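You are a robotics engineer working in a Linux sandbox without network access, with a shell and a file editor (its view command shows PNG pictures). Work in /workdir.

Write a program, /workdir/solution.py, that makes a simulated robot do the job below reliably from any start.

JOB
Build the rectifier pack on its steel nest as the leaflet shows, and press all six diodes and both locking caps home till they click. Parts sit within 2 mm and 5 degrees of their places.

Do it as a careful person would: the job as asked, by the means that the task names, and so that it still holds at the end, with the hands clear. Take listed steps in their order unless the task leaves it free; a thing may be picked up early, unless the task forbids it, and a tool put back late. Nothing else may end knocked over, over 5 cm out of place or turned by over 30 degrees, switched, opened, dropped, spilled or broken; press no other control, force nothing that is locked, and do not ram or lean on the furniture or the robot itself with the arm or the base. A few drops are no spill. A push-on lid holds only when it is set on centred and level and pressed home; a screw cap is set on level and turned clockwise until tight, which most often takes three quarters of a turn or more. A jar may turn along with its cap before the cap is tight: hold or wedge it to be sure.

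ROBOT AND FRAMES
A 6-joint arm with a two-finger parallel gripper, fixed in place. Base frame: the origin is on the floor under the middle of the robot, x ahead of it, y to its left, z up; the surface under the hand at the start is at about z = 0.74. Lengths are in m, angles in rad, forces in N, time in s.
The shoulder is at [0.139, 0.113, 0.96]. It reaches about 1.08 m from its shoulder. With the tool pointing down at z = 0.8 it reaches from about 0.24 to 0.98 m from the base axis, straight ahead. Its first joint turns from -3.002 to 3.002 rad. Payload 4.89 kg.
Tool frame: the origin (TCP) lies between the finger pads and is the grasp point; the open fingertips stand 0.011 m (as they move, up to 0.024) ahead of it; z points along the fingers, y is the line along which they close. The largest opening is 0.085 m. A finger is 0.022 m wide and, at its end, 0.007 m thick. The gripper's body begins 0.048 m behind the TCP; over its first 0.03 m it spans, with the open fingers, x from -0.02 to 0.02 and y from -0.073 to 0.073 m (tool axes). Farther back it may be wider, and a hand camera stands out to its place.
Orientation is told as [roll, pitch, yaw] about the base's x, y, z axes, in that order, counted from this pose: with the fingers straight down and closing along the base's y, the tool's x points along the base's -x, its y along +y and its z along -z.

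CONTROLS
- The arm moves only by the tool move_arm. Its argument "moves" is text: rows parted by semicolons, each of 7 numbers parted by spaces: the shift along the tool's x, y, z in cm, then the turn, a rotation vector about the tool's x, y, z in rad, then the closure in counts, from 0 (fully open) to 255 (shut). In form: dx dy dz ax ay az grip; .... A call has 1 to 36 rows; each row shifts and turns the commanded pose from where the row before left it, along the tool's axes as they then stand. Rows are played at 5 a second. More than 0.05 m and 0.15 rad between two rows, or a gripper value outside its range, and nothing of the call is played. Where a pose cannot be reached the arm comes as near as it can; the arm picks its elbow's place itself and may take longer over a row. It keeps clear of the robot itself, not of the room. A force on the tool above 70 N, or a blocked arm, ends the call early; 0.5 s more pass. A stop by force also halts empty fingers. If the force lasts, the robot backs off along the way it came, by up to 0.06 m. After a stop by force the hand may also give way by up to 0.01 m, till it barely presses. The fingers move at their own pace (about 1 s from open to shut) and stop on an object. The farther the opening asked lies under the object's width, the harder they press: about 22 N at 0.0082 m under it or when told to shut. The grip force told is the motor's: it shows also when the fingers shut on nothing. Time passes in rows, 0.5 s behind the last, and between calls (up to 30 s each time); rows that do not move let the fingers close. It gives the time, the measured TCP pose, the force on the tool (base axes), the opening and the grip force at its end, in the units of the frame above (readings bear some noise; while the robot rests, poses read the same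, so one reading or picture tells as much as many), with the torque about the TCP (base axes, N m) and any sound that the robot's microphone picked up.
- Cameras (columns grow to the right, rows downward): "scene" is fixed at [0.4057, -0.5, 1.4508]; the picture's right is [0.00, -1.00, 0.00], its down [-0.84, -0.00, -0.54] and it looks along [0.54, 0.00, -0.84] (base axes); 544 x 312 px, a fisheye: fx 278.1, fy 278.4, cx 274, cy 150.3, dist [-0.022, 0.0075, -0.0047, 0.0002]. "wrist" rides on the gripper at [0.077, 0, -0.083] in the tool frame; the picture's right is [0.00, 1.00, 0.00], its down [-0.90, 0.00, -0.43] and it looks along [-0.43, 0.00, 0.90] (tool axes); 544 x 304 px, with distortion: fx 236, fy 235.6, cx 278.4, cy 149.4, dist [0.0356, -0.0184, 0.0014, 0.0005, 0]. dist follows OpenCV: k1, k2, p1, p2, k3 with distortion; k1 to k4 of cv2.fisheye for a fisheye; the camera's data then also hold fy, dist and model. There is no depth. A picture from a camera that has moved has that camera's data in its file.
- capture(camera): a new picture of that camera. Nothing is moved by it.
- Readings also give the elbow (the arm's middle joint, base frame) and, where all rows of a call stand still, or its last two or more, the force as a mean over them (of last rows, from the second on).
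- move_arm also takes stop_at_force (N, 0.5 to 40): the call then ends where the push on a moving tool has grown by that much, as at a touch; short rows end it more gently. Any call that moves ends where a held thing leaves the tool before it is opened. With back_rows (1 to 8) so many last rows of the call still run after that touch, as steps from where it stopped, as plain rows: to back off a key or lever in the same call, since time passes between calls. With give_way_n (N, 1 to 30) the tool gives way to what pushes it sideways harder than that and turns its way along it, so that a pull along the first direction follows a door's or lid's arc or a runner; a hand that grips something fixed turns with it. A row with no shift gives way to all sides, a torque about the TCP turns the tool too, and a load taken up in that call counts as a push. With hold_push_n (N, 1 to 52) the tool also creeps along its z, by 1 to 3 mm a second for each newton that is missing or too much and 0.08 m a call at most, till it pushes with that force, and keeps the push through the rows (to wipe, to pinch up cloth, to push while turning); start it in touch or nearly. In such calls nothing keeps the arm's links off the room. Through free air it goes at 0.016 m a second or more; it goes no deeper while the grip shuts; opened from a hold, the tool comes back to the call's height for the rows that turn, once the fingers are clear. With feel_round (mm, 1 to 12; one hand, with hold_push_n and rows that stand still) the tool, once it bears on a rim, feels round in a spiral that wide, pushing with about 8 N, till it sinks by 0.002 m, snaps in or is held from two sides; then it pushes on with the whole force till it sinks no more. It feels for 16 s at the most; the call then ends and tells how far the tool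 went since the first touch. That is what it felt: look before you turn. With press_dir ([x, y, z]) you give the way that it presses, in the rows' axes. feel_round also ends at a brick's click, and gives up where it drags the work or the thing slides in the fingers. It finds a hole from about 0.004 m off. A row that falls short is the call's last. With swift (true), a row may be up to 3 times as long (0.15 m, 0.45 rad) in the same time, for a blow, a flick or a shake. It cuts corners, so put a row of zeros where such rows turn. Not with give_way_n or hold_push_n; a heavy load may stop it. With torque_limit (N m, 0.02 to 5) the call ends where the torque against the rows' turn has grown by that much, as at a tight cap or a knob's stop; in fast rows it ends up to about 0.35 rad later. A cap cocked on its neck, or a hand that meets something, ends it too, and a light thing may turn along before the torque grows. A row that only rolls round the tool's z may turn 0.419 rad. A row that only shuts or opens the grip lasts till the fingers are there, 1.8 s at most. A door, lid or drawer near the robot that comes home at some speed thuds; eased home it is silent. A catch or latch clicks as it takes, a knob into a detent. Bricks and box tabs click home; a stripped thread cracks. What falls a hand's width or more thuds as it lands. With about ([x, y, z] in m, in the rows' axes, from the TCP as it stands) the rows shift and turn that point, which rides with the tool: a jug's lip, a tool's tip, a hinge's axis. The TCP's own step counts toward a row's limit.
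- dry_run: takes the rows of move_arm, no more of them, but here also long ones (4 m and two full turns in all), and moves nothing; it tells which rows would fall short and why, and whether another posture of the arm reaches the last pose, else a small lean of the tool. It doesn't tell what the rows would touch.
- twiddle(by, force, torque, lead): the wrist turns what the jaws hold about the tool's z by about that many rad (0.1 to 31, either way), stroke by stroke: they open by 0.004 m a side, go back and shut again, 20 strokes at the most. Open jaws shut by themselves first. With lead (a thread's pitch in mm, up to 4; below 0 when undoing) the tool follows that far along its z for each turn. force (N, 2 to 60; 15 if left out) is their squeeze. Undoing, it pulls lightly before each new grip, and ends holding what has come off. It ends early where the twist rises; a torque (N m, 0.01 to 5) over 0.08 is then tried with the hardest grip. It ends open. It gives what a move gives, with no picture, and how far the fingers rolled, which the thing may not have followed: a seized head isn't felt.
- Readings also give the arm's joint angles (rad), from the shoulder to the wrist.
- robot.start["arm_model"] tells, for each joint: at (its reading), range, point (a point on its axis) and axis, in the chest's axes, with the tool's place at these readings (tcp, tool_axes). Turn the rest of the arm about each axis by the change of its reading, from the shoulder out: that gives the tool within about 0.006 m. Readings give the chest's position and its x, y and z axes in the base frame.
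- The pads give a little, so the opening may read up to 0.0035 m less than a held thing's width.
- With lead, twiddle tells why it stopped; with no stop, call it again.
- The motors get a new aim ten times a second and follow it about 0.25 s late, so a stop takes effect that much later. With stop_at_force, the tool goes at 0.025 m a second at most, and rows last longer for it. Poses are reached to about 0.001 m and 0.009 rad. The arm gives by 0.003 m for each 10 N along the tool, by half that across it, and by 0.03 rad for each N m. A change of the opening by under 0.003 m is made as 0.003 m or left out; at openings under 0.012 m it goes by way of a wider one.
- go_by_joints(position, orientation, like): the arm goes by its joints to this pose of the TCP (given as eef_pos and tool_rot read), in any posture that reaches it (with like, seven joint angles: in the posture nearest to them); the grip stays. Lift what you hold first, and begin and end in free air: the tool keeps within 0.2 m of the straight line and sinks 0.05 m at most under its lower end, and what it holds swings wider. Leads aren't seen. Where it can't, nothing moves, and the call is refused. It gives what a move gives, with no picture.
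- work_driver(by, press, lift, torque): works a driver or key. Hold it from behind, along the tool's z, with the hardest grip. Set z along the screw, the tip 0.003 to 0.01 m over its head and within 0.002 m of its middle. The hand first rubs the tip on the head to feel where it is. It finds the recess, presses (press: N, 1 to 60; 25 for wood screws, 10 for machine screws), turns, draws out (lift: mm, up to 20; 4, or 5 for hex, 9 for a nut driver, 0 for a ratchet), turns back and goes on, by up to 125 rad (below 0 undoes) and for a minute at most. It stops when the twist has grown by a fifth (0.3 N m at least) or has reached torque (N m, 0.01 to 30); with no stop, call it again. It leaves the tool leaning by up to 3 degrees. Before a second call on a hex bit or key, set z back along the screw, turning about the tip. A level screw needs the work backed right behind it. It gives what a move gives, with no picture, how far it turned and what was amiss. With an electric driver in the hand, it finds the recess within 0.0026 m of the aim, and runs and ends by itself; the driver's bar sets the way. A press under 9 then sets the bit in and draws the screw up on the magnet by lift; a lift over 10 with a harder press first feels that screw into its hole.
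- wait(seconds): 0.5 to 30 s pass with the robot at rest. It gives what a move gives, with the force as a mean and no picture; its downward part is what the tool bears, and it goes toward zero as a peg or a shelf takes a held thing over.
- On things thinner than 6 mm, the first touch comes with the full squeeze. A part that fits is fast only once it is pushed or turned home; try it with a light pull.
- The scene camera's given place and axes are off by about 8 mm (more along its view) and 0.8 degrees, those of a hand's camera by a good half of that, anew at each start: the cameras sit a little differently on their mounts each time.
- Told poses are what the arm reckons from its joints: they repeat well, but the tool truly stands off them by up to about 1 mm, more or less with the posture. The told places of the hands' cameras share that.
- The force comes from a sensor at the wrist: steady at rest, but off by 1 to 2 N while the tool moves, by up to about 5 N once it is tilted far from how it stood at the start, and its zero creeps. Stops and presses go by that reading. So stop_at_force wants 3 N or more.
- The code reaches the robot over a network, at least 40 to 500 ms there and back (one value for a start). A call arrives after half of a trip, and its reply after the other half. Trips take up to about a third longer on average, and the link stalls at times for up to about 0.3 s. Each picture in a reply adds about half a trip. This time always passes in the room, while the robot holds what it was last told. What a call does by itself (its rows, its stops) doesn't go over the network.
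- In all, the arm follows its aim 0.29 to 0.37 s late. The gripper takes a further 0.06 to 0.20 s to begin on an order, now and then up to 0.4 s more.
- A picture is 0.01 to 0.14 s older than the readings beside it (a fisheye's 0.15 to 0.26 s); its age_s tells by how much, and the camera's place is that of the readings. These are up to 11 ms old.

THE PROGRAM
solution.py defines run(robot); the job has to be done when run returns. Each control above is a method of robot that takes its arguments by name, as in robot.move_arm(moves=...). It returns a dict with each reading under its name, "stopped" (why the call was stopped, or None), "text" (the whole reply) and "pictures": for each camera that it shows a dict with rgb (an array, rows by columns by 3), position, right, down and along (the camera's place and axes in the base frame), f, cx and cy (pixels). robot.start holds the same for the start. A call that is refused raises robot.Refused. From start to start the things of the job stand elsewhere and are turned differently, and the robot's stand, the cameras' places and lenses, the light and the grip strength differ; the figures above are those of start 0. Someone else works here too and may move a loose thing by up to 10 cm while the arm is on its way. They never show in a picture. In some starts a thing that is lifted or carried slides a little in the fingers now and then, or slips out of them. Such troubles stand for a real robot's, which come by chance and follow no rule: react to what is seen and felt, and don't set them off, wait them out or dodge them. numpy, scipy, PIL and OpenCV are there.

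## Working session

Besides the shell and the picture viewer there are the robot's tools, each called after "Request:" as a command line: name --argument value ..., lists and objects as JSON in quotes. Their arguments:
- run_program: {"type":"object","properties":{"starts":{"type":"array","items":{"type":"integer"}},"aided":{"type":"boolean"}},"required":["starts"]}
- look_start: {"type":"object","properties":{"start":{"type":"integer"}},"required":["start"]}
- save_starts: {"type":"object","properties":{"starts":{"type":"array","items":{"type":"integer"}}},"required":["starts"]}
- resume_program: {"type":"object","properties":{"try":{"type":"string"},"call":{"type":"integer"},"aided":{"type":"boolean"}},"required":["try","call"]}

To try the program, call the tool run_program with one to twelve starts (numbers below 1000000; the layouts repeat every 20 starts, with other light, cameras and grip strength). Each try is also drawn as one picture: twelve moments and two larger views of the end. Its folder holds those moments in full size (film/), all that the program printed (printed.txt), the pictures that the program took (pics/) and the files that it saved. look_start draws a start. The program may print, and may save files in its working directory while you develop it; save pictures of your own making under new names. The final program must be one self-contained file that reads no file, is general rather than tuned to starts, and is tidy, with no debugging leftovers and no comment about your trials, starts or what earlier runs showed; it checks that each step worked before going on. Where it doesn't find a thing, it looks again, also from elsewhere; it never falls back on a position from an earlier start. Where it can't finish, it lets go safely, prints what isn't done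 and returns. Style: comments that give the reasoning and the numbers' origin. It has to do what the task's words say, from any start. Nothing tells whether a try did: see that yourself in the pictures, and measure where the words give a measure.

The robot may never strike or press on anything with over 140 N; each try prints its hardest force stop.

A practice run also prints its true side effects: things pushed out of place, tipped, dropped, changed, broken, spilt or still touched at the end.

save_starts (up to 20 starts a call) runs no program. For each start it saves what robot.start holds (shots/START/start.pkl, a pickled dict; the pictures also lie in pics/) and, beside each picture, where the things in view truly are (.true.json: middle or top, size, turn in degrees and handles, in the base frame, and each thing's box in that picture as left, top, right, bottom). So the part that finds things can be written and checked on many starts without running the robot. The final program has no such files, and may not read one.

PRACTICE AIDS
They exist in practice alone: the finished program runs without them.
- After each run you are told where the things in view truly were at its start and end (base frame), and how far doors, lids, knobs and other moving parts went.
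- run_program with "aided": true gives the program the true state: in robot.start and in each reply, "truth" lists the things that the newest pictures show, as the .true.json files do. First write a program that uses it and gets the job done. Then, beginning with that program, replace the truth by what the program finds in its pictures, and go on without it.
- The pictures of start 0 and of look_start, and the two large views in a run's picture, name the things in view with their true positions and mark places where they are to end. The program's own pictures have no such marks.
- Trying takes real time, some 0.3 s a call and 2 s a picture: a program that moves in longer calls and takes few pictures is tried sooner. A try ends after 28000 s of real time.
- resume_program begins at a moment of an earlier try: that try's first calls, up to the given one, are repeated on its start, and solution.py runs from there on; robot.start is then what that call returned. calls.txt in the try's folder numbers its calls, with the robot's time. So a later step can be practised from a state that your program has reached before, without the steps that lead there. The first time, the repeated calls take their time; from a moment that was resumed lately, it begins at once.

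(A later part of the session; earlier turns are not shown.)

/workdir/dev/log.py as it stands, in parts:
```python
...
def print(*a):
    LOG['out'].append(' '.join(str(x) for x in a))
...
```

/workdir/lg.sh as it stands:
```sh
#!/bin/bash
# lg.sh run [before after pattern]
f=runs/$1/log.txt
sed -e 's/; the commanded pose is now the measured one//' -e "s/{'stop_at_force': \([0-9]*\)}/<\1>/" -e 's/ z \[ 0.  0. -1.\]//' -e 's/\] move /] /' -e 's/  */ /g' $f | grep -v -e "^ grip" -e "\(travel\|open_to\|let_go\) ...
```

Request:
run_program --starts '[4,9,10,11]'

```text
start 4: the program ran to its end; ended at 3003 s after 1329 calls; force stops 0; side effects: rect cap on the floor; picture: runs/018_start4/film.png
truly, at the start (base frame, m): large heat sink middle [0.549, 0.23, 0.754], turned 92.0 degrees; lead frame middle [0.674, 0.173, 0.744], turned -130.0 degrees; small heat sink middle [0.735, -0.124, 0.747], turned -89.0 degrees; black diode middle [0.724, 0.081, 0.746], turned -91.0 degrees; black diode middle [0.556, 0.039, 0.746], turned -117.0 degrees; black diode middle [0.489, 0.021, 0.746], turned 92.0 degrees; red diode middle [0.758, 0.097, 0.746], turned -97.0 degrees; locking cap middle [0.596, -0.173, 0.746], turned -97.0 degrees; locking cap middle [0.575, -0.247, 0.746], turned -37.0 degrees
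truly, at the end (base frame, m): large heat sink middle [0.647, 0.03, 0.77], turned -90.0 degrees; small heat sink middle [0.641, 0.03, 0.777], turned -90.0 degrees; bearing carton middle [0.652, 0.355, 0.748], turned -85.0 degrees; regulator carton middle [0.537, 0.355, 0.75], turned -4.0 degrees; brown mailer right inner wall middle [0.583, 0.462, 0.741], turned to 0.0 degrees (shut 90.0, open 0.0); brown mailer right wall top middle [0.583, 0.499, 0.741], turned to 0.0 degrees (shut 90.0, open 0.0); brush carton middle [0.747, 0.44, 0.748], turned -98.0 degrees; brown mailer right outer wall middle [0.583, 0.537, 0.741], turned to -0.0 degrees (shut 90.0, open 0.0); brown mailer right back ear middle [0.673, 0.55, 0.741], turned to 0.0 degrees (shut 90.0, open 0.0); brown mailer right front ear middle [0.493, 0.55, 0.741], turned to -0.0 degrees (shut 90.0, open 0.0); brown mailer right lid wing middle [0.763, 0.557, 0.741], turned to 0.0 degrees (shut 90.0, open 0.0); brown mailer middle [0.583, 0.66, 0.741], turned -90.0 degrees; brown mailer back wall middle [0.674, 0.66, 0.741], turned to -0.0 degrees (shut 90.0, open 0.0); brown mailer front wall middle [0.492, 0.66, 0.741], turned to 0.0 degrees (shut 90.0, open 0.0); brown mailer lid middle [0.763, 0.66, 0.741], turned to -0.0 degrees (shut 90.0, open 0.0); brown mailer tuck flap middle [0.849, 0.66, 0.741], turned to -0.0 degrees (shut 90.0, open 0.0)
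truly, parts that move: brown mailer right inner wall turns from 90 (shut) to 0 (open) degrees: 0 at the start, 0 to 0 on the way, 0 at the end; brown mailer right wall top turns from 90 (shut) to 0 (open) degrees: 0 at the start, 0 to 0 on the way, 0 at the end; brown mailer right back ear turns from 90 (shut) to 0 (open) degrees: 0 at the start, 0 to 0 on the way, 0 at the end; brown mailer right outer wall turns from 90 (shut) to 0 (open) degrees: -0 at the start, -0 to -0 on the way, -0 at the end; brown mailer right lid wing turns from 90 (shut) to 0 (open) degrees: 0 at the start, 0 to 0 on the way, 0 at the end; brown mailer right front ear turns from 90 (shut) to 0 (open) degrees: -0 at the start, -0 to -0 on the way, -0 at the end; brown mailer front wall turns from 90 (shut) to 0 (open) degrees: 0 at the start, 0 to 0 on the way, 0 at the end; brown mailer back wall turns from 90 (shut) to 0 (open) degrees: -0 at the start, -0 to -0 on the way, -0 at the end
Traceback (most recent call last):
  File "solution.py", line 1963, in run
    try: _run(Spy(robot))
         ~~~~^^^^^^^^^^^^
  File "solution.py", line 1878, in run
    Job(robot).build()
    ~~~~~~~~~~~~~~~~^^
  File "solution.py", line 1873, in build
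    self.add_next()
    ~~~~~~~~~~~~~^^
  File "solution.py", line 1866, in add_next
    raise Trouble(f"the {step.shape.name} could not be fitted")
<run_path>.Trouble: the locking cap could not be fitted

real s 2401 cpu 635 pics 470 left 1 ['dropped on purpose', 'dropped on purpose', 'dropped on purpose', 'dropped on purpose', "the red diode doesn't sit in its place", 'dropped on purpose', 'dropped on purpose', 'dropped on purpose', 'dropped on purpose', 'no loose locking cap is to be seen', 'no loose locking cap is to be seen', 'no loose locking cap is to be seen', 'no loose locking cap is to be seen', 'no loose locking cap is to be seen', 'no loose locking cap is to be seen', 'no loose locking cap is to be seen', 'no loose locking cap is to be seen', 'no loose locking cap is to be seen', 'no loose locking cap is to be seen', 'no loose locking cap is to be seen', 'no loose locking cap is to be seen']

start 9: the program ran to its end; ended at 1011 s after 462 calls; force stops 0; side effects: rect plus is still touched; picture: runs/018_start9/film.png
truly, at the start (base frame, m): large heat sink middle [0.69, 0.175, 0.754], turned -143.0 degrees; lead frame middle [0.724, -0.209, 0.744], turned -170.0 degrees; small heat sink middle [0.849, 0.114, 0.747], turned 170.0 degrees; black diode middle [0.91, -0.045, 0.746], turned -65.0 degrees; black diode middle [0.569, -0.059, 0.746], turned 171.0 degrees; black diode middle [0.604, 0.046, 0.746], turned -31.0 degrees; red diode middle [0.633, -0.103, 0.746], turned 142.0 degrees; red diode middle [0.862, -0.089, 0.746], turned -10.0 degrees; locking cap middle [0.636, -0.253, 0.746], turned 161.0 degrees; regulator carton middle [0.637, 0.305, 0.75], turned -4.0 degrees; bearing carton middle [0.752, 0.305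, 0.748], turned -85.0 degrees; brown mailer right inner wall middle [0.683, 0.412, 0.741], turned to 0.0 degrees (shut 90.0, open 0.0); brown mailer right wall top middle [0.683, 0.449, 0.741], turned to 0.0 degrees (shut 90.0, open 0.0)
truly, at the end (base frame, m): large heat sink middle [0.747, -0.02, 0.77], turned -90.0 degrees; lead frame middle [0.744, -0.018, 0.766], turned -90.0 degrees; small heat sink middle [0.742, -0.02, 0.777], turned -90.0 degrees; black diode middle [0.757, 0.023, 0.768], turned 74.0 degrees; black diode middle [0.757, -0.063, 0.768], turned 130.0 degrees; red diode middle [0.734, -0.02, 0.762], turned 118.0 degrees; red diode middle [0.862, -0.089, 0.746], turned -10.0 degrees; bearing carton middle [0.752, 0.305, 0.748], turned -85.0 degrees; rectifier leaflet middle [1.068, 0.038, 0.873], turned -85.0 degrees; regulator carton middle [0.637, 0.305, 0.75], turned -4.0 degrees
truly, parts that move: brown mailer right inner wall turns from 90 (shut) to 0 (open) degrees: 0 at the start, 0 to 0 on the way, 0 at the end; brown mailer right wall top turns from 90 (shut) to 0 (open) degrees: 0 at the start, 0 to 0 on the way, 0 at the end; brown mailer right back ear turns from 90 (shut) to 0 (open) degrees: 0 at the start, 0 to 0 on the way, 0 at the end; brown mailer right outer wall turns from 90 (shut) to 0 (open) degrees: -0 at the start, -0 to -0 on the way, -0 at the end
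Traceback (most recent call last):
  File "solution.py", line 1963, in run
    try: _run(Spy(robot))
         ~~~~^^^^^^^^^^^^
  File "solution.py", line 1878, in run
    Job(robot).build()
    ~~~~~~~~~~~~~~~~^^
  File "solution.py", line 1873, in build
    self.add_next()
    ~~~~~~~~~~~~~^^
  File "solution.py", line 1866, in add_next
    raise Trouble(f"the {step.shape.name} could not be fitted")
<run_path>.Trouble: the red diode could not be fitted

real s 714 cpu 94 pics 97 left 5 ['dropped on purpose', 'dropped on purpose', 'a finger came down on something beside the black diode', 'row 4: the held thing left the tool', 'dropped on purpose', 'dropped on purpose', 'a finger came down on something beside the red diode', 'a finger came down on something beside the red diode', 'a finger came down on something beside the red diode', 'a finger came down on something beside the red diode', 'a finger came down on something beside the red diode', 'a finger came down on something beside the red diode', 'a finger came down on something beside the red diode', 'a finger came down on something beside the red diode', 'a finger came down on something beside the red diode', 'a finger came down on something beside the red diode']

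start 10: the program ran to its end; ended at 1327 s after 581 calls; force stops 0; side effects: none; picture: runs/018_start10/film.png
truly, at the start (base frame, m): large heat sink middle [0.557, 0.266, 0.754], turned -77.0 degrees; lead frame middle [0.714, 0.306, 0.744], turned -99.0 degrees; small heat sink middle [0.84, 0.292, 0.747], turned -178.0 degrees; black diode middle [0.52, 0.156, 0.746], turned 112.0 degrees; black diode middle [0.757, -0.009, 0.746], turned -120.0 degrees; black diode middle [0.641, 0.231, 0.746], turned -64.0 degrees; red diode middle [0.822, 0.064, 0.746], turned 151.0 degrees; red diode middle [0.707, -0.011, 0.746], turned 159.0 degrees; red diode middle [0.772, 0.092, 0.746], turned 17.0 degrees; locking cap middle [0.632, -0.051, 0.746], turned -165.0 degrees; locking cap middle [0.628, 0.075, 0.746], turned -41.0 degrees
truly, at the end (base frame, m): large heat sink middle [0.697, 0.13, 0.77], turned -90.0 degrees; lead frame middle [0.694, 0.132, 0.766], turned -90.0 degrees; small heat sink middle [0.692, 0.13, 0.777], turned -90.0 degrees; black diode middle [0.707, 0.087, 0.768], turned 110.0 degrees; black diode middle [0.707, 0.172, 0.768], turned 53.0 degrees; black diode middle [0.729, 0.13, 0.768], turned -84.0 degrees; red diode middle [0.707, 0.13, 0.782], turned -25.0 degrees; red diode middle [0.694, 0.106, 0.782], turned -160.0 degrees; red diode middle [0.694, 0.153, 0.782], turned 72.0 degrees; locking cap middle [0.672, 0.165, 0.782], turned 33.0 degrees; locking cap middle [0.672, 0.094, 0.782], turned 118.0 degrees; rectifier leaflet middle [0.981, -0.021, 0.873], turned -81.0 degrees; bearing carton middle [0.702, 0.455, 0.748], turned -85.0 degrees; regulator carton middle [0.587, 0.455, 0.75],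 turned -4.0 degrees; brush carton middle [0.797, 0.54, 0.748], turned -98.0 degrees
truly, parts that move: brown mailer right inner wall turns from 90 (shut) to 0 (open) degrees: 0 at the start, 0 to 0 on the way, 0 at the end; brown mailer right wall top turns from 90 (shut) to 0 (open) degrees: 0 at the start, 0 to 0 on the way, 0 at the end; brown mailer right back ear turns from 90 (shut) to 0 (open) degrees: 0 at the start, 0 to 0 on the way, 0 at the end; brown mailer right outer wall turns from 90 (shut) to 0 (open) degrees: -0 at the start, -0 to -0 on the way, -0 at the end; brown mailer right front ear turns from 90 (shut) to 0 (open) degrees: -0 at the start, -0 to -0 on the way, -0 at the end; brown mailer right lid wing turns from 90 (shut) to 0 (open) degrees: 0 at the start, 0 to 0 on the way, 0 at the end
real s 966 cpu 151 pics 111 left 0 ['dropped on purpose', 'row 8: the held thing left the tool', 'dropped on purpose', 'row 5: the held thing left the tool', 'row 7: the held thing left the tool', 'dropped on purpose', 'dropped on purpose', 'row 4: the held thing left the tool', 'dropped on purpose', 'dropped on purpose', 'dropped on purpose', 'dropped on purpose']

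start 11: the program ran to its end; ended at 1052 s after 490 calls; force stops 0; side effects: rect plus is still touched; picture: runs/018_start11/film.png
truly, at the start (base frame, m): large heat sink middle [0.618, 0.221, 0.754], turned -5.0 degrees; lead frame middle [0.788, 0.295, 0.744], turned -136.0 degrees; small heat sink middle [0.873, 0.187, 0.747], turned 167.0 degrees; black diode middle [0.812, -0.125, 0.746], turned 60.0 degrees; black diode middle [0.833, -0.076, 0.746], turned -29.0 degrees; black diode middle [0.903, -0.066, 0.746], turned 7.0 degrees; red diode middle [0.63, 0.114, 0.746], turned -110.0 degrees; locking cap middle [0.605, -0.27, 0.746], turned 49.0 degrees; locking cap middle [0.806, -0.229, 0.746], turned -88.0 degrees
truly, at the end (base frame, m): large heat sink middle [0.747, 0.08, 0.77], turned -90.0 degrees; lead frame middle [0.744, 0.082, 0.766], turned -90.0 degrees; small heat sink middle [0.742, 0.08, 0.777], turned -90.0 degrees; black diode middle [0.757, 0.037, 0.768], turned 115.0 degrees; red diode middle [0.742, 0.077, 0.766], turned -24.0 degrees; rectifier leaflet middle [1.072, 0.04, 0.873], turned -94.0 degrees; bearing carton middle [0.752, 0.405, 0.748], turned -85.0 degrees; regulator carton middle [0.637, 0.405, 0.75], turned -4.0 degrees; brush carton middle [0.847, 0.49, 0.748], turned -98.0 degrees; brown mailer right inner wall middle [0.683, 0.512, 0.741], turned to 0.0 degrees (shut 90.0, open 0.0)
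truly, parts that move: brown mailer right inner wall turns from 90 (shut) to 0 (open) degrees: 0 at the start, 0 to 0 on the way, 0 at the end; brown mailer right wall top turns from 90 (shut) to 0 (open) degrees: 0 at the start, 0 to 0 on the way, 0 at the end; brown mailer right back ear turns from 90 (shut) to 0 (open) degrees: 0 at the start, 0 to 0 on the way, 0 at the end; brown mailer right outer wall turns from 90 (shut) to 0 (open) degrees: -0 at the start, -0 to -0 on the way, -0 at the end; brown mailer right lid wing turns from 90 (shut) to 0 (open) degrees: 0 at the start, 0 to 0 on the way, 0 at the end; brown mailer right front ear turns from 90 (shut) to 0 (open) degrees: -0 at the start, -0 to -0 on the way, -0 at the end; brown mailer back wall turns from 90 (shut) to 0 (open) degrees: -0 at the start, -0 to -0 on the way, -0 at the end
Traceback (most recent call last):
  File "solution.py", line 1963, in run
    try: _run(Spy(robot))
         ~~~~^^^^^^^^^^^^
  File "solution.py", line 1878, in run
    Job(robot).build()
    ~~~~~~~~~~~~~~~~^^
  File "solution.py", line 1873, in build
    self.add_next()
    ~~~~~~~~~~~~~^^
  File "solution.py", line 1866, in add_next
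    raise Trouble(f"the {step.shape.name} could not be fitted")
<run_path>.Trouble: the red diode could not be fitted

real s 769 cpu 147 pics 106 left 5 ['dropped on purpose', 'dropped on purpose', 'a finger came down on something beside the black diode', 'a finger came down on something beside the black diode', 'a finger came down on something beside the black diode', 'a finger came down on something beside the black diode', 'a finger came down on something beside the black diode', 'a finger came down on something beside the black diode', 'a finger came down on something beside the black diode', 'a finger came down on something beside the black diode', 'dropped on purpose', 'a finger came down on something beside the red diode', 'a finger came down on something beside the red diode', 'a finger came down on something beside the red diode', 'a finger came down on something beside the red diode', 'a finger came down on something beside the red diode', 'a finger came down on something beside the red diode', 'a finger came down on something beside the red diode', 'a finger came down on something beside the red diode', 'a finger came down on something beside the red diode', 'a finger came down on something beside the red diode', 'a finger came down on something beside the red diode']
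```

```bash
cd /workdir; F='-e DROP -e Trying -e " free " -e " take " -e "take/feel" -e "pic .*look_round"'; for s in 9 11; do echo == $s; sed 's/  */ /g' runs/018_start$s/log.txt | eval grep $F | sed -e "s/{'stop_at_force': 5} //" -e 's/move recover.retrieve.//' -e 's/stopped in row//' | awk '/DROP/{c=0} {c++; if(c<22) print}' | grep -v "Trying again: \(drop\|a fing\)" | grep -A100 DROP | tail -n 42 | cut -c1-120; done
```

```text
== 9
 free black diode 0.66 [179.2 -19. 7.7] yaw 162.0 z [ 0.82 -0.27 -0.5 ]
 take black diode shift [17.2 -4.4 38.1] yaw 135.0 z [ 0. 0. -1.] open 23.9 cost 0.53
[116] take/feel tips [16.9 -4.7 22.2] gap 24.1 F [-0.5 -0.3 0.9]  12: TOUCH 
[122] pic 27 recover/look_round
[124] pic 28 recover/look_round
 free black diode 0.79 [12.6 -3. 27.4] yaw -159.3 z [ 0.57 0.45 -0.69]
 free black diode 0.61 [181. -18.6 6.2] yaw 162.4 z [ 0.75 -0.34 -0.57]
 take black diode shift [ 8.2 -0.3 41.6] yaw 180.0 z [ 0. 0. -1.] open 21.1 cost 3.44
[127] take/feel tips [ 7.9 -0.1 17.8] gap 21.1 F [ 0.2 -0.1 0.7] 
 take black diode tip [-102.3 0.1 25.6] yaw 80.2 z [ 0. 0. -1.] open 23.5 cost 0.00
[140] move take/feel tips [-102.3 -0.3 1.4] gap 23.8 F [0.1 0.2 0.4] 
[142] move take tips [-102. -0.2 61.7] gap 11.9 F [-0.3 0.8 -0.7] 
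 take black diode put [-89.7 -16.1 32.6] yaw 180.0 z [ 0. 0. -1.] open 22.1 cost 0.00
 DROP red diode at 58
[308] pic 61 recover/look_round
[310] pic 62 recover/look_round
 free red diode 0.83 [-17.3 16.3 21.5] yaw 90.0 z [-0.17 0.98 0. ]
 take red diode shift [-22.9 22.4 40.7] yaw -150.0 z [ 0. 0. -1.] open 31.0 cost 2.40
[313] take/feel tips [-23.2 22.6 18.1] gap 31.4 F [-0.7 0.2 0.6] 
 take red diode tip [-103.6 4.8 25.6] yaw 101.8 z [ 0. 0. -1.] open 23.5 cost 0.00
[324] move take/feel tips [-103.7 4.4 1.2] gap 23.8 F [-0.4 0.1 0.6] 
[326] move take tips [-104. 4.7 62. ] gap 11.9 F [-0.3 0.3 -0.9] 
 take red diode put [-101. -26.2 32.6] yaw 180.0 z [ 0. 0. -1.] open 22.1 cost 0.00
[337] move take/feel tips [-100.9 -26.7 8.7] gap 22.1 F [-1.1 -0.2 0.2] 
[340] move take tips [-101.2 -26.6 62.4] gap 11.6 F [-0.3 0.1 -0.7] 
 DROP red diode at 38
[350] pic 68 recover/look_round
[352] pic 69 recover/look_round
 free red diode 0.88 [-1.6 -3.8 23.6] yaw -151.4 z [ 0.88 0.48 -0.09]
 take red diode shift [ 3.9 -0.7 42.3] yaw -150.0 z [ 0. 0. -1.] open 23.7 cost 0.48
[355] take/feel tips [ 4.5 -0.7 36.2] gap 24.1 F [ 0. -0.2 0.7]  8: TOUCH 
[362] pic 71 recover/look_round
[364] pic 72 recover/look_round
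 free red diode 0.87 [-1.7 -3.9 23.6] yaw -151.4 z [ 0.88 0.48 -0.09]
 take red diode shift [ 3.9 -0.8 42.3] yaw -150.0 z [ 0. 0. -1.] open 23.7 cost 0.48
[367] take/feel tips [ 3.6 -0.9 36.1] gap 24.1 F [-0.5 -0.2 0.5]  8: TOUCH 
[374] pic 74 recover/look_round
[376] pic 75 recover/look_round
 free red diode 0.86 [-1.9 -3.6 23.6] yaw -151.4 z [ 0.88 0.48 -0.09]
 take red diode shift [ 3.7 -0.5 42.3] yaw -150.0 z [ 0. 0. -1.] open 23.7 cost 0.48
[379] take/feel tips [ 3.5 -1.2 36. ] gap 23.1 F [-0.6 -0.4 0.5]  8: TOUCH 
[386] pic 77 recover/look_round
== 11
 free black diode 0.57 [-36.2 -23.9 15.2] yaw -15.5 z [ 0.65 -0.03 0.76]
 take black diode shift [-32.1 -24.4 44. ] yaw 165.2 z [ 0. 0. -1.] open 24.4 cost 3.04
[68] take/feel tips [-32. -24.7 20.5] gap 24.0 F [ 0.3 -0.4 0.5] 
 take black diode put [-110.6 -21.2 32.6] yaw 165.2 z [ 0. 0. -1.] open 22.1 cost 0.00
[79] move take/feel tips [-110.2 -20.9 8.7] gap 22.0 F [ 0.7 -0.7 1.1] 
[82] move take tips [-110.8 -21.1 62.1] gap 11.2 F [ 0.5 -0.9 -0.6] 
 DROP black diode at 35
[92] pic 19 recover/look_round
[94] pic 20 recover/look_round
 free black diode 0.48 [125.8 27.7 6.9] yaw -128.5 z [ 0.6 0.4 -0.69]
 free black diode 0.43 [-93.8 43.1 4.9] yaw -108.0 z [-0.35 -0.93 0.09]
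 free black diode 0.60 [12.5 -2.4 15. ] yaw -12.6 z [ 1. -0.05 0. ]
 take black diode shift [18.9 -2.5 34.3] yaw -179.8 z [ 0. 0. -1.] open 23.8 cost 0.53
[97] take/feel tips [19.2 -2.2 21.9] gap 24.0 F [0.3 0. 1.7]  11: TOUCH 
[104] pic 22 recover/look_round
[106] pic 23 recover/look_round
 free black diode 0.48 [123.6 27.8 9.9] yaw -128.5 z [ 0.6 0.4 -0.69]
 free black diode 0.43 [-94.3 42.7 4.9] yaw -110.5 z [-0.26 -0.95 0.17]
 free black diode 0.54 [17.1 -6. 7.8] yaw 54.2 z [0.51 0.7 0.5 ]
 take black diode shift [20.5 -1.7 28.3] yaw -134.8 z [ 0. 0. -1.] open 24.4 cost 0.71
[109] take/feel tips [20.5 -1.8 22.1] gap 24.0 F [-0.5 -0.7 1. ]  8: TOUCH 
[116] pic 25 recover/look_round
[118] pic 26 recover/look_round
 free black diode 0.50 [124. 27.8 8.9] yaw -128.5 z [ 0.6 0.4 -0.69]
 DROP red diode at 15
[367] pic 74 recover/look_round
[369] pic 75 recover/look_round
 free red diode 0.84 [15. -2.6 18.2] yaw 0.2 z [-0.17 0.09 0.98]
 free red diode 0.60 [124.9 27.2 8.1] yaw -160.4 z [ 0.7 0.32 -0.64]
 take red diode shift [13.9 -2.3 42.7] yaw -179.8 z [ 0. 0. -1.] open 24.0 cost 0.61
[372] take/feel tips [14. -2.4 43.7] gap 24.0 F [ 0.2 -1.1 0.3]  5: TOUCH 
[378] pic 77 recover/look_round
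[380] pic 78 recover/look_round
 free red diode 0.83 [14.4 -2.4 18.6] yaw 0.2 z [-0.09 -0. 1. ]
 free red diode 0.59 [125.6 27.1 7.6] yaw -160.4 z [ 0.7 0.32 -0.64]
 take red diode shift [13.9 -2.4 43.7] yaw -179.8 z [ 0. 0. -1.] open 23.5 cost 0.43
[383] take/feel tips [14. -2.5 44. ] gap 23.2 F [ 0.1 -0.7 0.4]  5: TOUCH 
[390] pic 80 recover/look_round
[392] pic 81 recover/look_round
 free red diode 0.82 [15.2 -2.4 18.2] yaw 150.5 z [-0.19 0.01 0.98]
 free red diode 0.59 [124.9 27.1 7.6] yaw -160.4 z [ 0.7 0.32 -0.64]
 take red diode shift [14. -2.3 42.7] yaw -179.8 z [ 0. 0. -1.] open 23.7 cost 0.46
```

```bash
cd /workdir; grep -H "held thing left" runs/01[2-8]*/log.txt | grep "move " | sed -e 's/  */ /g' -e 's/runs.//' -e 's/.log.txt//' -e 's/: the held thing.*tool//' -e 's/F \[[^]]*\]//' | cut -c1-150; echo; grep -H "held .* moved" runs/01[2-8]*/log.txt | sed -e 's/  */ /g' -e 's/runs.//' -e 's/.log.txt//' -e 's/\[ /[/g' | python3 -c "
import sys,re
for l in sys.stdin:
    m=re.findall(r'\[([^]]*)\]',l); d=[float(x) for x in m[0].split()]; a=[float(x) for x in m[1].split()]
    like=float(l.split()[-1])
    if max(map(abs,d))>1.6 or max(map(abs,a))>4 or 0<like<0.5: print(l.strip())
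" | head -40
```

```text
012_start0:[38] move stand_up/travel tips [-97.1 -19.5 41.9] gap 0.0  stopped in row 17; the commanded pose is now the measured one 
012_start0:[200] move stand_up/travel tips [ 4.2 -140.7 59.3] gap 0.0  stopped in row 16; the commanded pose is now the measured one 
012_start1:[44] move stand_up/set_down/travel tips [-128.4 50.5 9.6] gap 0.0  stopped in row 36; the commanded pose is now the measured one 
012_start1:[264] move stand_up/travel tips [-96.1 -10.6 41.3] gap 0.0  stopped in row 11; the commanded pose is now the measured one 
012_start1:[282] move stand_up/set_down/travel tips [-126. 60.2 19.8] gap 0.0  stopped in row 8; the commanded pose is now the measured one 
012_start1:[308] move put/travel tips [-47.9 -18.4 62.5] gap 0.0  stopped in row 10; the commanded pose is now the measured one 
013_start2:[53] move take tips [-90. -56. 62.7] gap 0.0  stopped in row 4; the commanded pose is now the measured one 
013_start2:[219] move take tips [-119.6 142.9 62.5] gap 0.0  stopped in row 4; the commanded pose is now the measured one 
014_start7:[133] move stand_up/set_down/travel tips [-139.8 63.3 18.3] gap 0.0  stopped in row 12; the commanded pose is now the measured one 
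014_start7:[254] move stand_up/travel tips [-94.7 -98.2 59.4] gap 0.0  stopped in row 19; the commanded pose is now the measured one 
017_start3:[514] move eve/lay_aside/set_down/travel/travel tips [-92.2 -2.1 24.3] gap 0.0  stopped in row 7; the commanded pose is now the measured on
017_start4:[494] move recover/retrieve/take tips [ -5.3 -53.9 62.1] gap 0.0  stopped in row 3; the commanded pose is now the measured one 
017_start4:[507] move recover/retrieve/take/open_to tips [-14.8 -52.1 36.3] gap 0.0  stopped in row 2; the commanded pose is now the measured one 
017_start4:[521] move recover/retrieve/take tips [-20. -49.8 62. ] gap 0.0  stopped in row 3; the commanded pose is now the measured one 
018_start10:[70] move eve/lay_aside/set_down/travel/travel tips [-100.2 -0.5 19.1] gap 0.0  stopped in row 8; the commanded pose is now the measured o
018_start10:[140] move take tips [ 79.1 -141. 62.1] gap 0.0  stopped in row 5; the commanded pose is now the measured one 
018_start10:[212] move stand_up/travel/travel tips [ -15.8 -114.6 60. ] gap 0.0  stopped in row 7; the commanded pose is now the measured one 
018_start10:[397] move take tips [ -45.3 -181. 61.5] gap 0.0  stopped in row 4; the commanded pose is now the measured one 
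018_start9:[180] move stand_up/set_down/travel/travel tips [-109.4 53. 27.2] gap 0.0  stopped in row 4; the commanded pose is now the measured one 

012_start0: held black diode moved [-0.41 -0.1 0.02] [0. -4.7 -0. ] agree 0.45 like 0.72
012_start1: held black diode moved [2.48 -0.06 -0.09] [-0. -5.4 -0. ] agree 0.68 like 0.72
012_start1: held black diode moved [-1.26 -0.2 0.06] [0.1 -5.6 0. ] agree 0.54 like 0.72
012_start1: held red diode moved [0.3 -0.08 0.08] [0. -4.6 -0. ] agree 0.54 like 0.73
012_start8: held black diode moved [-0.7 -0.06 0.06] [0. -4.7 0. ] agree 0.55 like 0.74
012_start8: held black diode moved [-1.57 -0. 0.03] [0. -4.4 -0. ] agree 0.50 like 0.76
013_start8: held black diode moved [-0.43 -0.12 0.02] [0. -4.3 -0. ] agree 0.57 like 0.72
013_start8: held black diode moved [-1.26 0.06 0.02] [-0. -4.7 -0. ] agree 0.52 like 0.78
014_start2: held lead frame moved [-2.96 0.45 0.28] [0.1 -2.1 -1.5] agree 0.30 like 0.00
014_start3: held red diode moved [-0.21 -0.05 0.01] [0. -4.9 -0. ] agree 0.54 like 0.71
014_start4: held black diode moved [-0.37 -0.15 0.05] [0. -4.6 -0. ] agree 0.57 like 0.76
014_start4: held black diode moved [-0.03 0.04 0.04] [-0. -4.3 -0. ] agree 0.52 like 0.74
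014_start4: held black diode moved [-0.36 0.06 0.04] [-0. -4.8 -0. ] agree 0.56 like 0.77
014_start5: held black diode moved [-0.66 -0.09 0.06] [0. -4.1 -0. ] agree 0.49 like 0.75
014_start5: held red diode moved [0.04 0.11 0. ] [-0. -5. -0.] agree 0.57 like 0.71
014_start5: held red diode moved [-1.64 -0.09 0.06] [0. -4.2 0. ] agree 0.48 like 0.72
017_start3: held locking cap moved [-2.22 -0.01 0. ] [0. -0. 0.] agree 0.63 like 0.88
017_start4: held black diode moved [0.37 0.09 0.05] [-0. -4.1 0. ] agree 0.58 like 0.76
017_start4: held black diode moved [-1.4 -0.04 0.03] [0. -5.2 0. ] agree 0.62 like 0.75
017_start4: held red diode moved [-0.37 0.03 0.07] [-0. -4.7 0. ] agree 0.54 like 0.78
017_start5: held locking cap moved [-3.47 -0.01 0. ] [0. -0. 0.] agree 0.32 like 0.62
017_start5: held locking cap moved [0.36 -0.1 0. ] [0. 0. 0.] agree 0.32 like 0.47
017_start5: held locking cap moved [-3.86 -0. 0. ] [0. -0. 0.] agree 0.30 like 0.59
017_start5: held locking cap moved [-0.1 -0.15 0. ] [-0. -0. 0.] agree 0.41 like 0.42
017_start5: held locking cap moved [-0.04 -0.07 0. ] [0. -0. 0.] agree 0.38 like 0.44
017_start5: held locking cap moved [-4.7 -0.1 0. ] [-0. 0. 0.] agree 0.32 like 0.53
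017_start5: held locking cap moved [-0.18 -0.07 0. ] [0. 0. -0.] agree 0.29 like 0.43
017_start5: held locking cap moved [0.12 -0.13 0. ] [0. 0. -0.] agree 0.30 like 0.46
017_start5: held locking cap moved [-3.74 -0.02 0. ] [-0. 0. -0.] agree 0.21 like 0.59
017_start5: held locking cap moved [-0.59 -0.2 0. ] [-0. 0. -0.] agree 0.35 like 0.43
017_start5: held locking cap moved [3.41 0.04 0. ] [0. 0. 0.] agree 0.30 like 0.41
017_start5: held locking cap moved [-4.03 -0.09 0. ] [-0. -0. 0.] agree 0.45 like 0.58
017_start5: held locking cap moved [-0.27 -0.05 0. ] [0. 0. 0.] agree 0.45 like 0.44
017_start5: held locking cap moved [-0.08 0.05 0. ] [0. 0. 0.] agree 0.44 like 0.45
018_start10: held black diode moved [-0.19 -0.09 -0.01] [0. -4.3 -0. ] agree 0.49 like 0.71
018_start10: held red diode moved [-1.14 0.02 -0.01] [-0. -4.2 -0. ] agree 0.49 like 0.74
018_start10: held red diode moved [-3.26 -0.16 -0.03] [-0. 0.7 0. ] agree 0.40 like 0.40
018_start4: held black diode moved [0.02 -0.03 0.06] [0. -4.9 0. ] agree 0.54 like 0.78
018_start4: held black diode moved [-0.12 -0.04 0.02] [0. -6.5 -0. ] agree 0.58 like 0.75
018_start4: held black diode moved [-1.67 -0.09 -0.01] [0. -5. 0.] agree 0.55 like 0.76
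```

```bash
cd /workdir; ./lg.sh 018_start4 0 45 "DROP locking" | grep -e DROP -e " free " -e " take " -e found -e left -e held | tail -n 32 | cut -c1-120; ./lg.sh 018_start4 8 8 "red diode doesn" | cut -c1-130
```

```text
 take locking cap shift [-35.7 -24.7 42. ] yaw -164.9 open 22.1 cost 0.46
 found locking cap 1.09 [-100.2 0.6 12. ] yaw -179.9
 take locking cap tip [-106.9 -1.2 30.3] yaw -164.9 open 25.0 cost 0.00
[511] take tips [-107.2 -1. 62. ] gap 13.6 F [-0.8 -0.4 0.6] 
 held locking cap moved [-0.08 0.06 0.08] [-0.2 -0.1 0. ] agree 0.45 like 0.58
 found locking cap 0.97 [-92.5 -9.6 7. ] yaw -75.3 z [ 0.25 -0.97 -0. ]
 take locking cap tip [-89.5 -20.7 25.6] yaw -75.3 open 25.0 cost 0.00
[524] take tips [-89.6 -21.1 61.9] gap 13.6 F [-0.9 -0.1 0.4] 
 held locking cap moved [ 0.04 -0.05 0.19] [ 0. -2. 0.] agree 0.85 like 0.65
 found locking cap 1.10 [-100.9 -37. 0. ] yaw 0.1 z [0. 0. 1.]
 take locking cap put [-100.9 -37. 30.3] yaw -179.9 open 25.0 cost 0.00
 held locking cap moved [-0.45 0.09 0. ] [-0. 0. -0.] agree 0.75 like 1.06
[538] take tips [-101.2 -37.1 62.3] gap 14.0 F [-1. -0.4 0.2] 
 DROP locking cap at 10
 found locking cap 0.96 [ -52.7 -278.2 0. ] yaw -0.2 z [0. 0. 1.]
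 found locking cap 1.10 [ -52.1 -276.7 0. ] yaw 0.1 z [0. 0. 1.]
 take locking cap put [ -52.1 -276.7 30.3] yaw -179.9 open 25.0 cost 0.00
 held locking cap moved [ 0.17 -0.15 0. ] [-0. -0. -0.] agree 0.76 like 1.05
[558] take tips [ -52.5 -276.5 62.3] gap 13.6 F [-0.8 -0.2 0.5] 
 DROP locking cap at 39
 free locking cap 1.03 [-13.7 -80. 23.5] yaw -157.4 z [0.22 0.98 0. ]
 take locking cap shift [-12.3 -74. 45.8] yaw -104.9 z [-0.04 -0.17 -0.98] open 25.4 cost 2.92
 found locking cap 1.06 [-111.5 -7. 7. ] yaw 74.4 z [0.27 0.96 0. ]
 take locking cap tip [-108.4 4.1 25.6] yaw 74.4 open 25.0 cost 0.00
[586] take tips [-109. 3.8 62.3] gap 13.6 F [-0.9 -0.2 0.6] 
 held locking cap moved [-0.8 -0.05 0.2 ] [ 0. -2.4 -0. ] agree 0.81 like 0.65
 found locking cap 1.10 [-91.6 -26.6 0. ] yaw 0.1 z [0. 0. 1.]
 take locking cap put [-91.6 -26.6 30.3] yaw -179.9 open 25.0 cost 0.00
 held locking cap moved [-0.88 -0.06 0. ] [-0. 0. 0.] agree 0.81 like 1.05
[600] take tips [-91.7 -26.3 61.5] gap 13.6 F [-1.1 -0.2 0.2] 
 held locking cap moved [-0.06 0.01 0. ] [0. 0. 0.] agree 0.81 like 1.03
 left 2.08 [-0.23 -0.01 2.08 -4.25 -1.39 -2.78]
 sits 0.87
[341] finish/press/feel <4> tips [29.8 -0.5 49.1] gap 6.0 F [-0.6 -0.2 0.9] 
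[342] finish/press/feel <26> tips [30.1 -0.3 44.1] gap 11.3 F [-0.9 0.4 3.7] stopped in row 22: TOUCH 
 press -1.15
[343] finish/press/feel <40> tips [30.4 -0.4 44.1] gap 11.3 F [-1.3 0.7 6.4] stopped in row 22: TOUCH 
 press -1.15
 sits 0.31
 sits 0.33
Trying again: the red diode doesn't sit in its place
[348] pic 65 recover/look_at_pack
 sits 0.88
[350] recover/finish/press/feel <4> tips [29.8 -0.3 48. ] gap 5.5 F [-0.4 0. 0.6] 
[351] recover/finish/press/feel <26> tips [30.3 -0.4 45.5] gap 1.6 F [-1.3 0.1 2. ] stopped in row 18: TOUCH ['heard: snap']
 press 0.04
[356] pic 66 approach
 found red diode 0.90 [-73.2 -31.2 6.3] yaw 24.9 z [0.91 0.42 0. ]
[359] pic 67 approach
```

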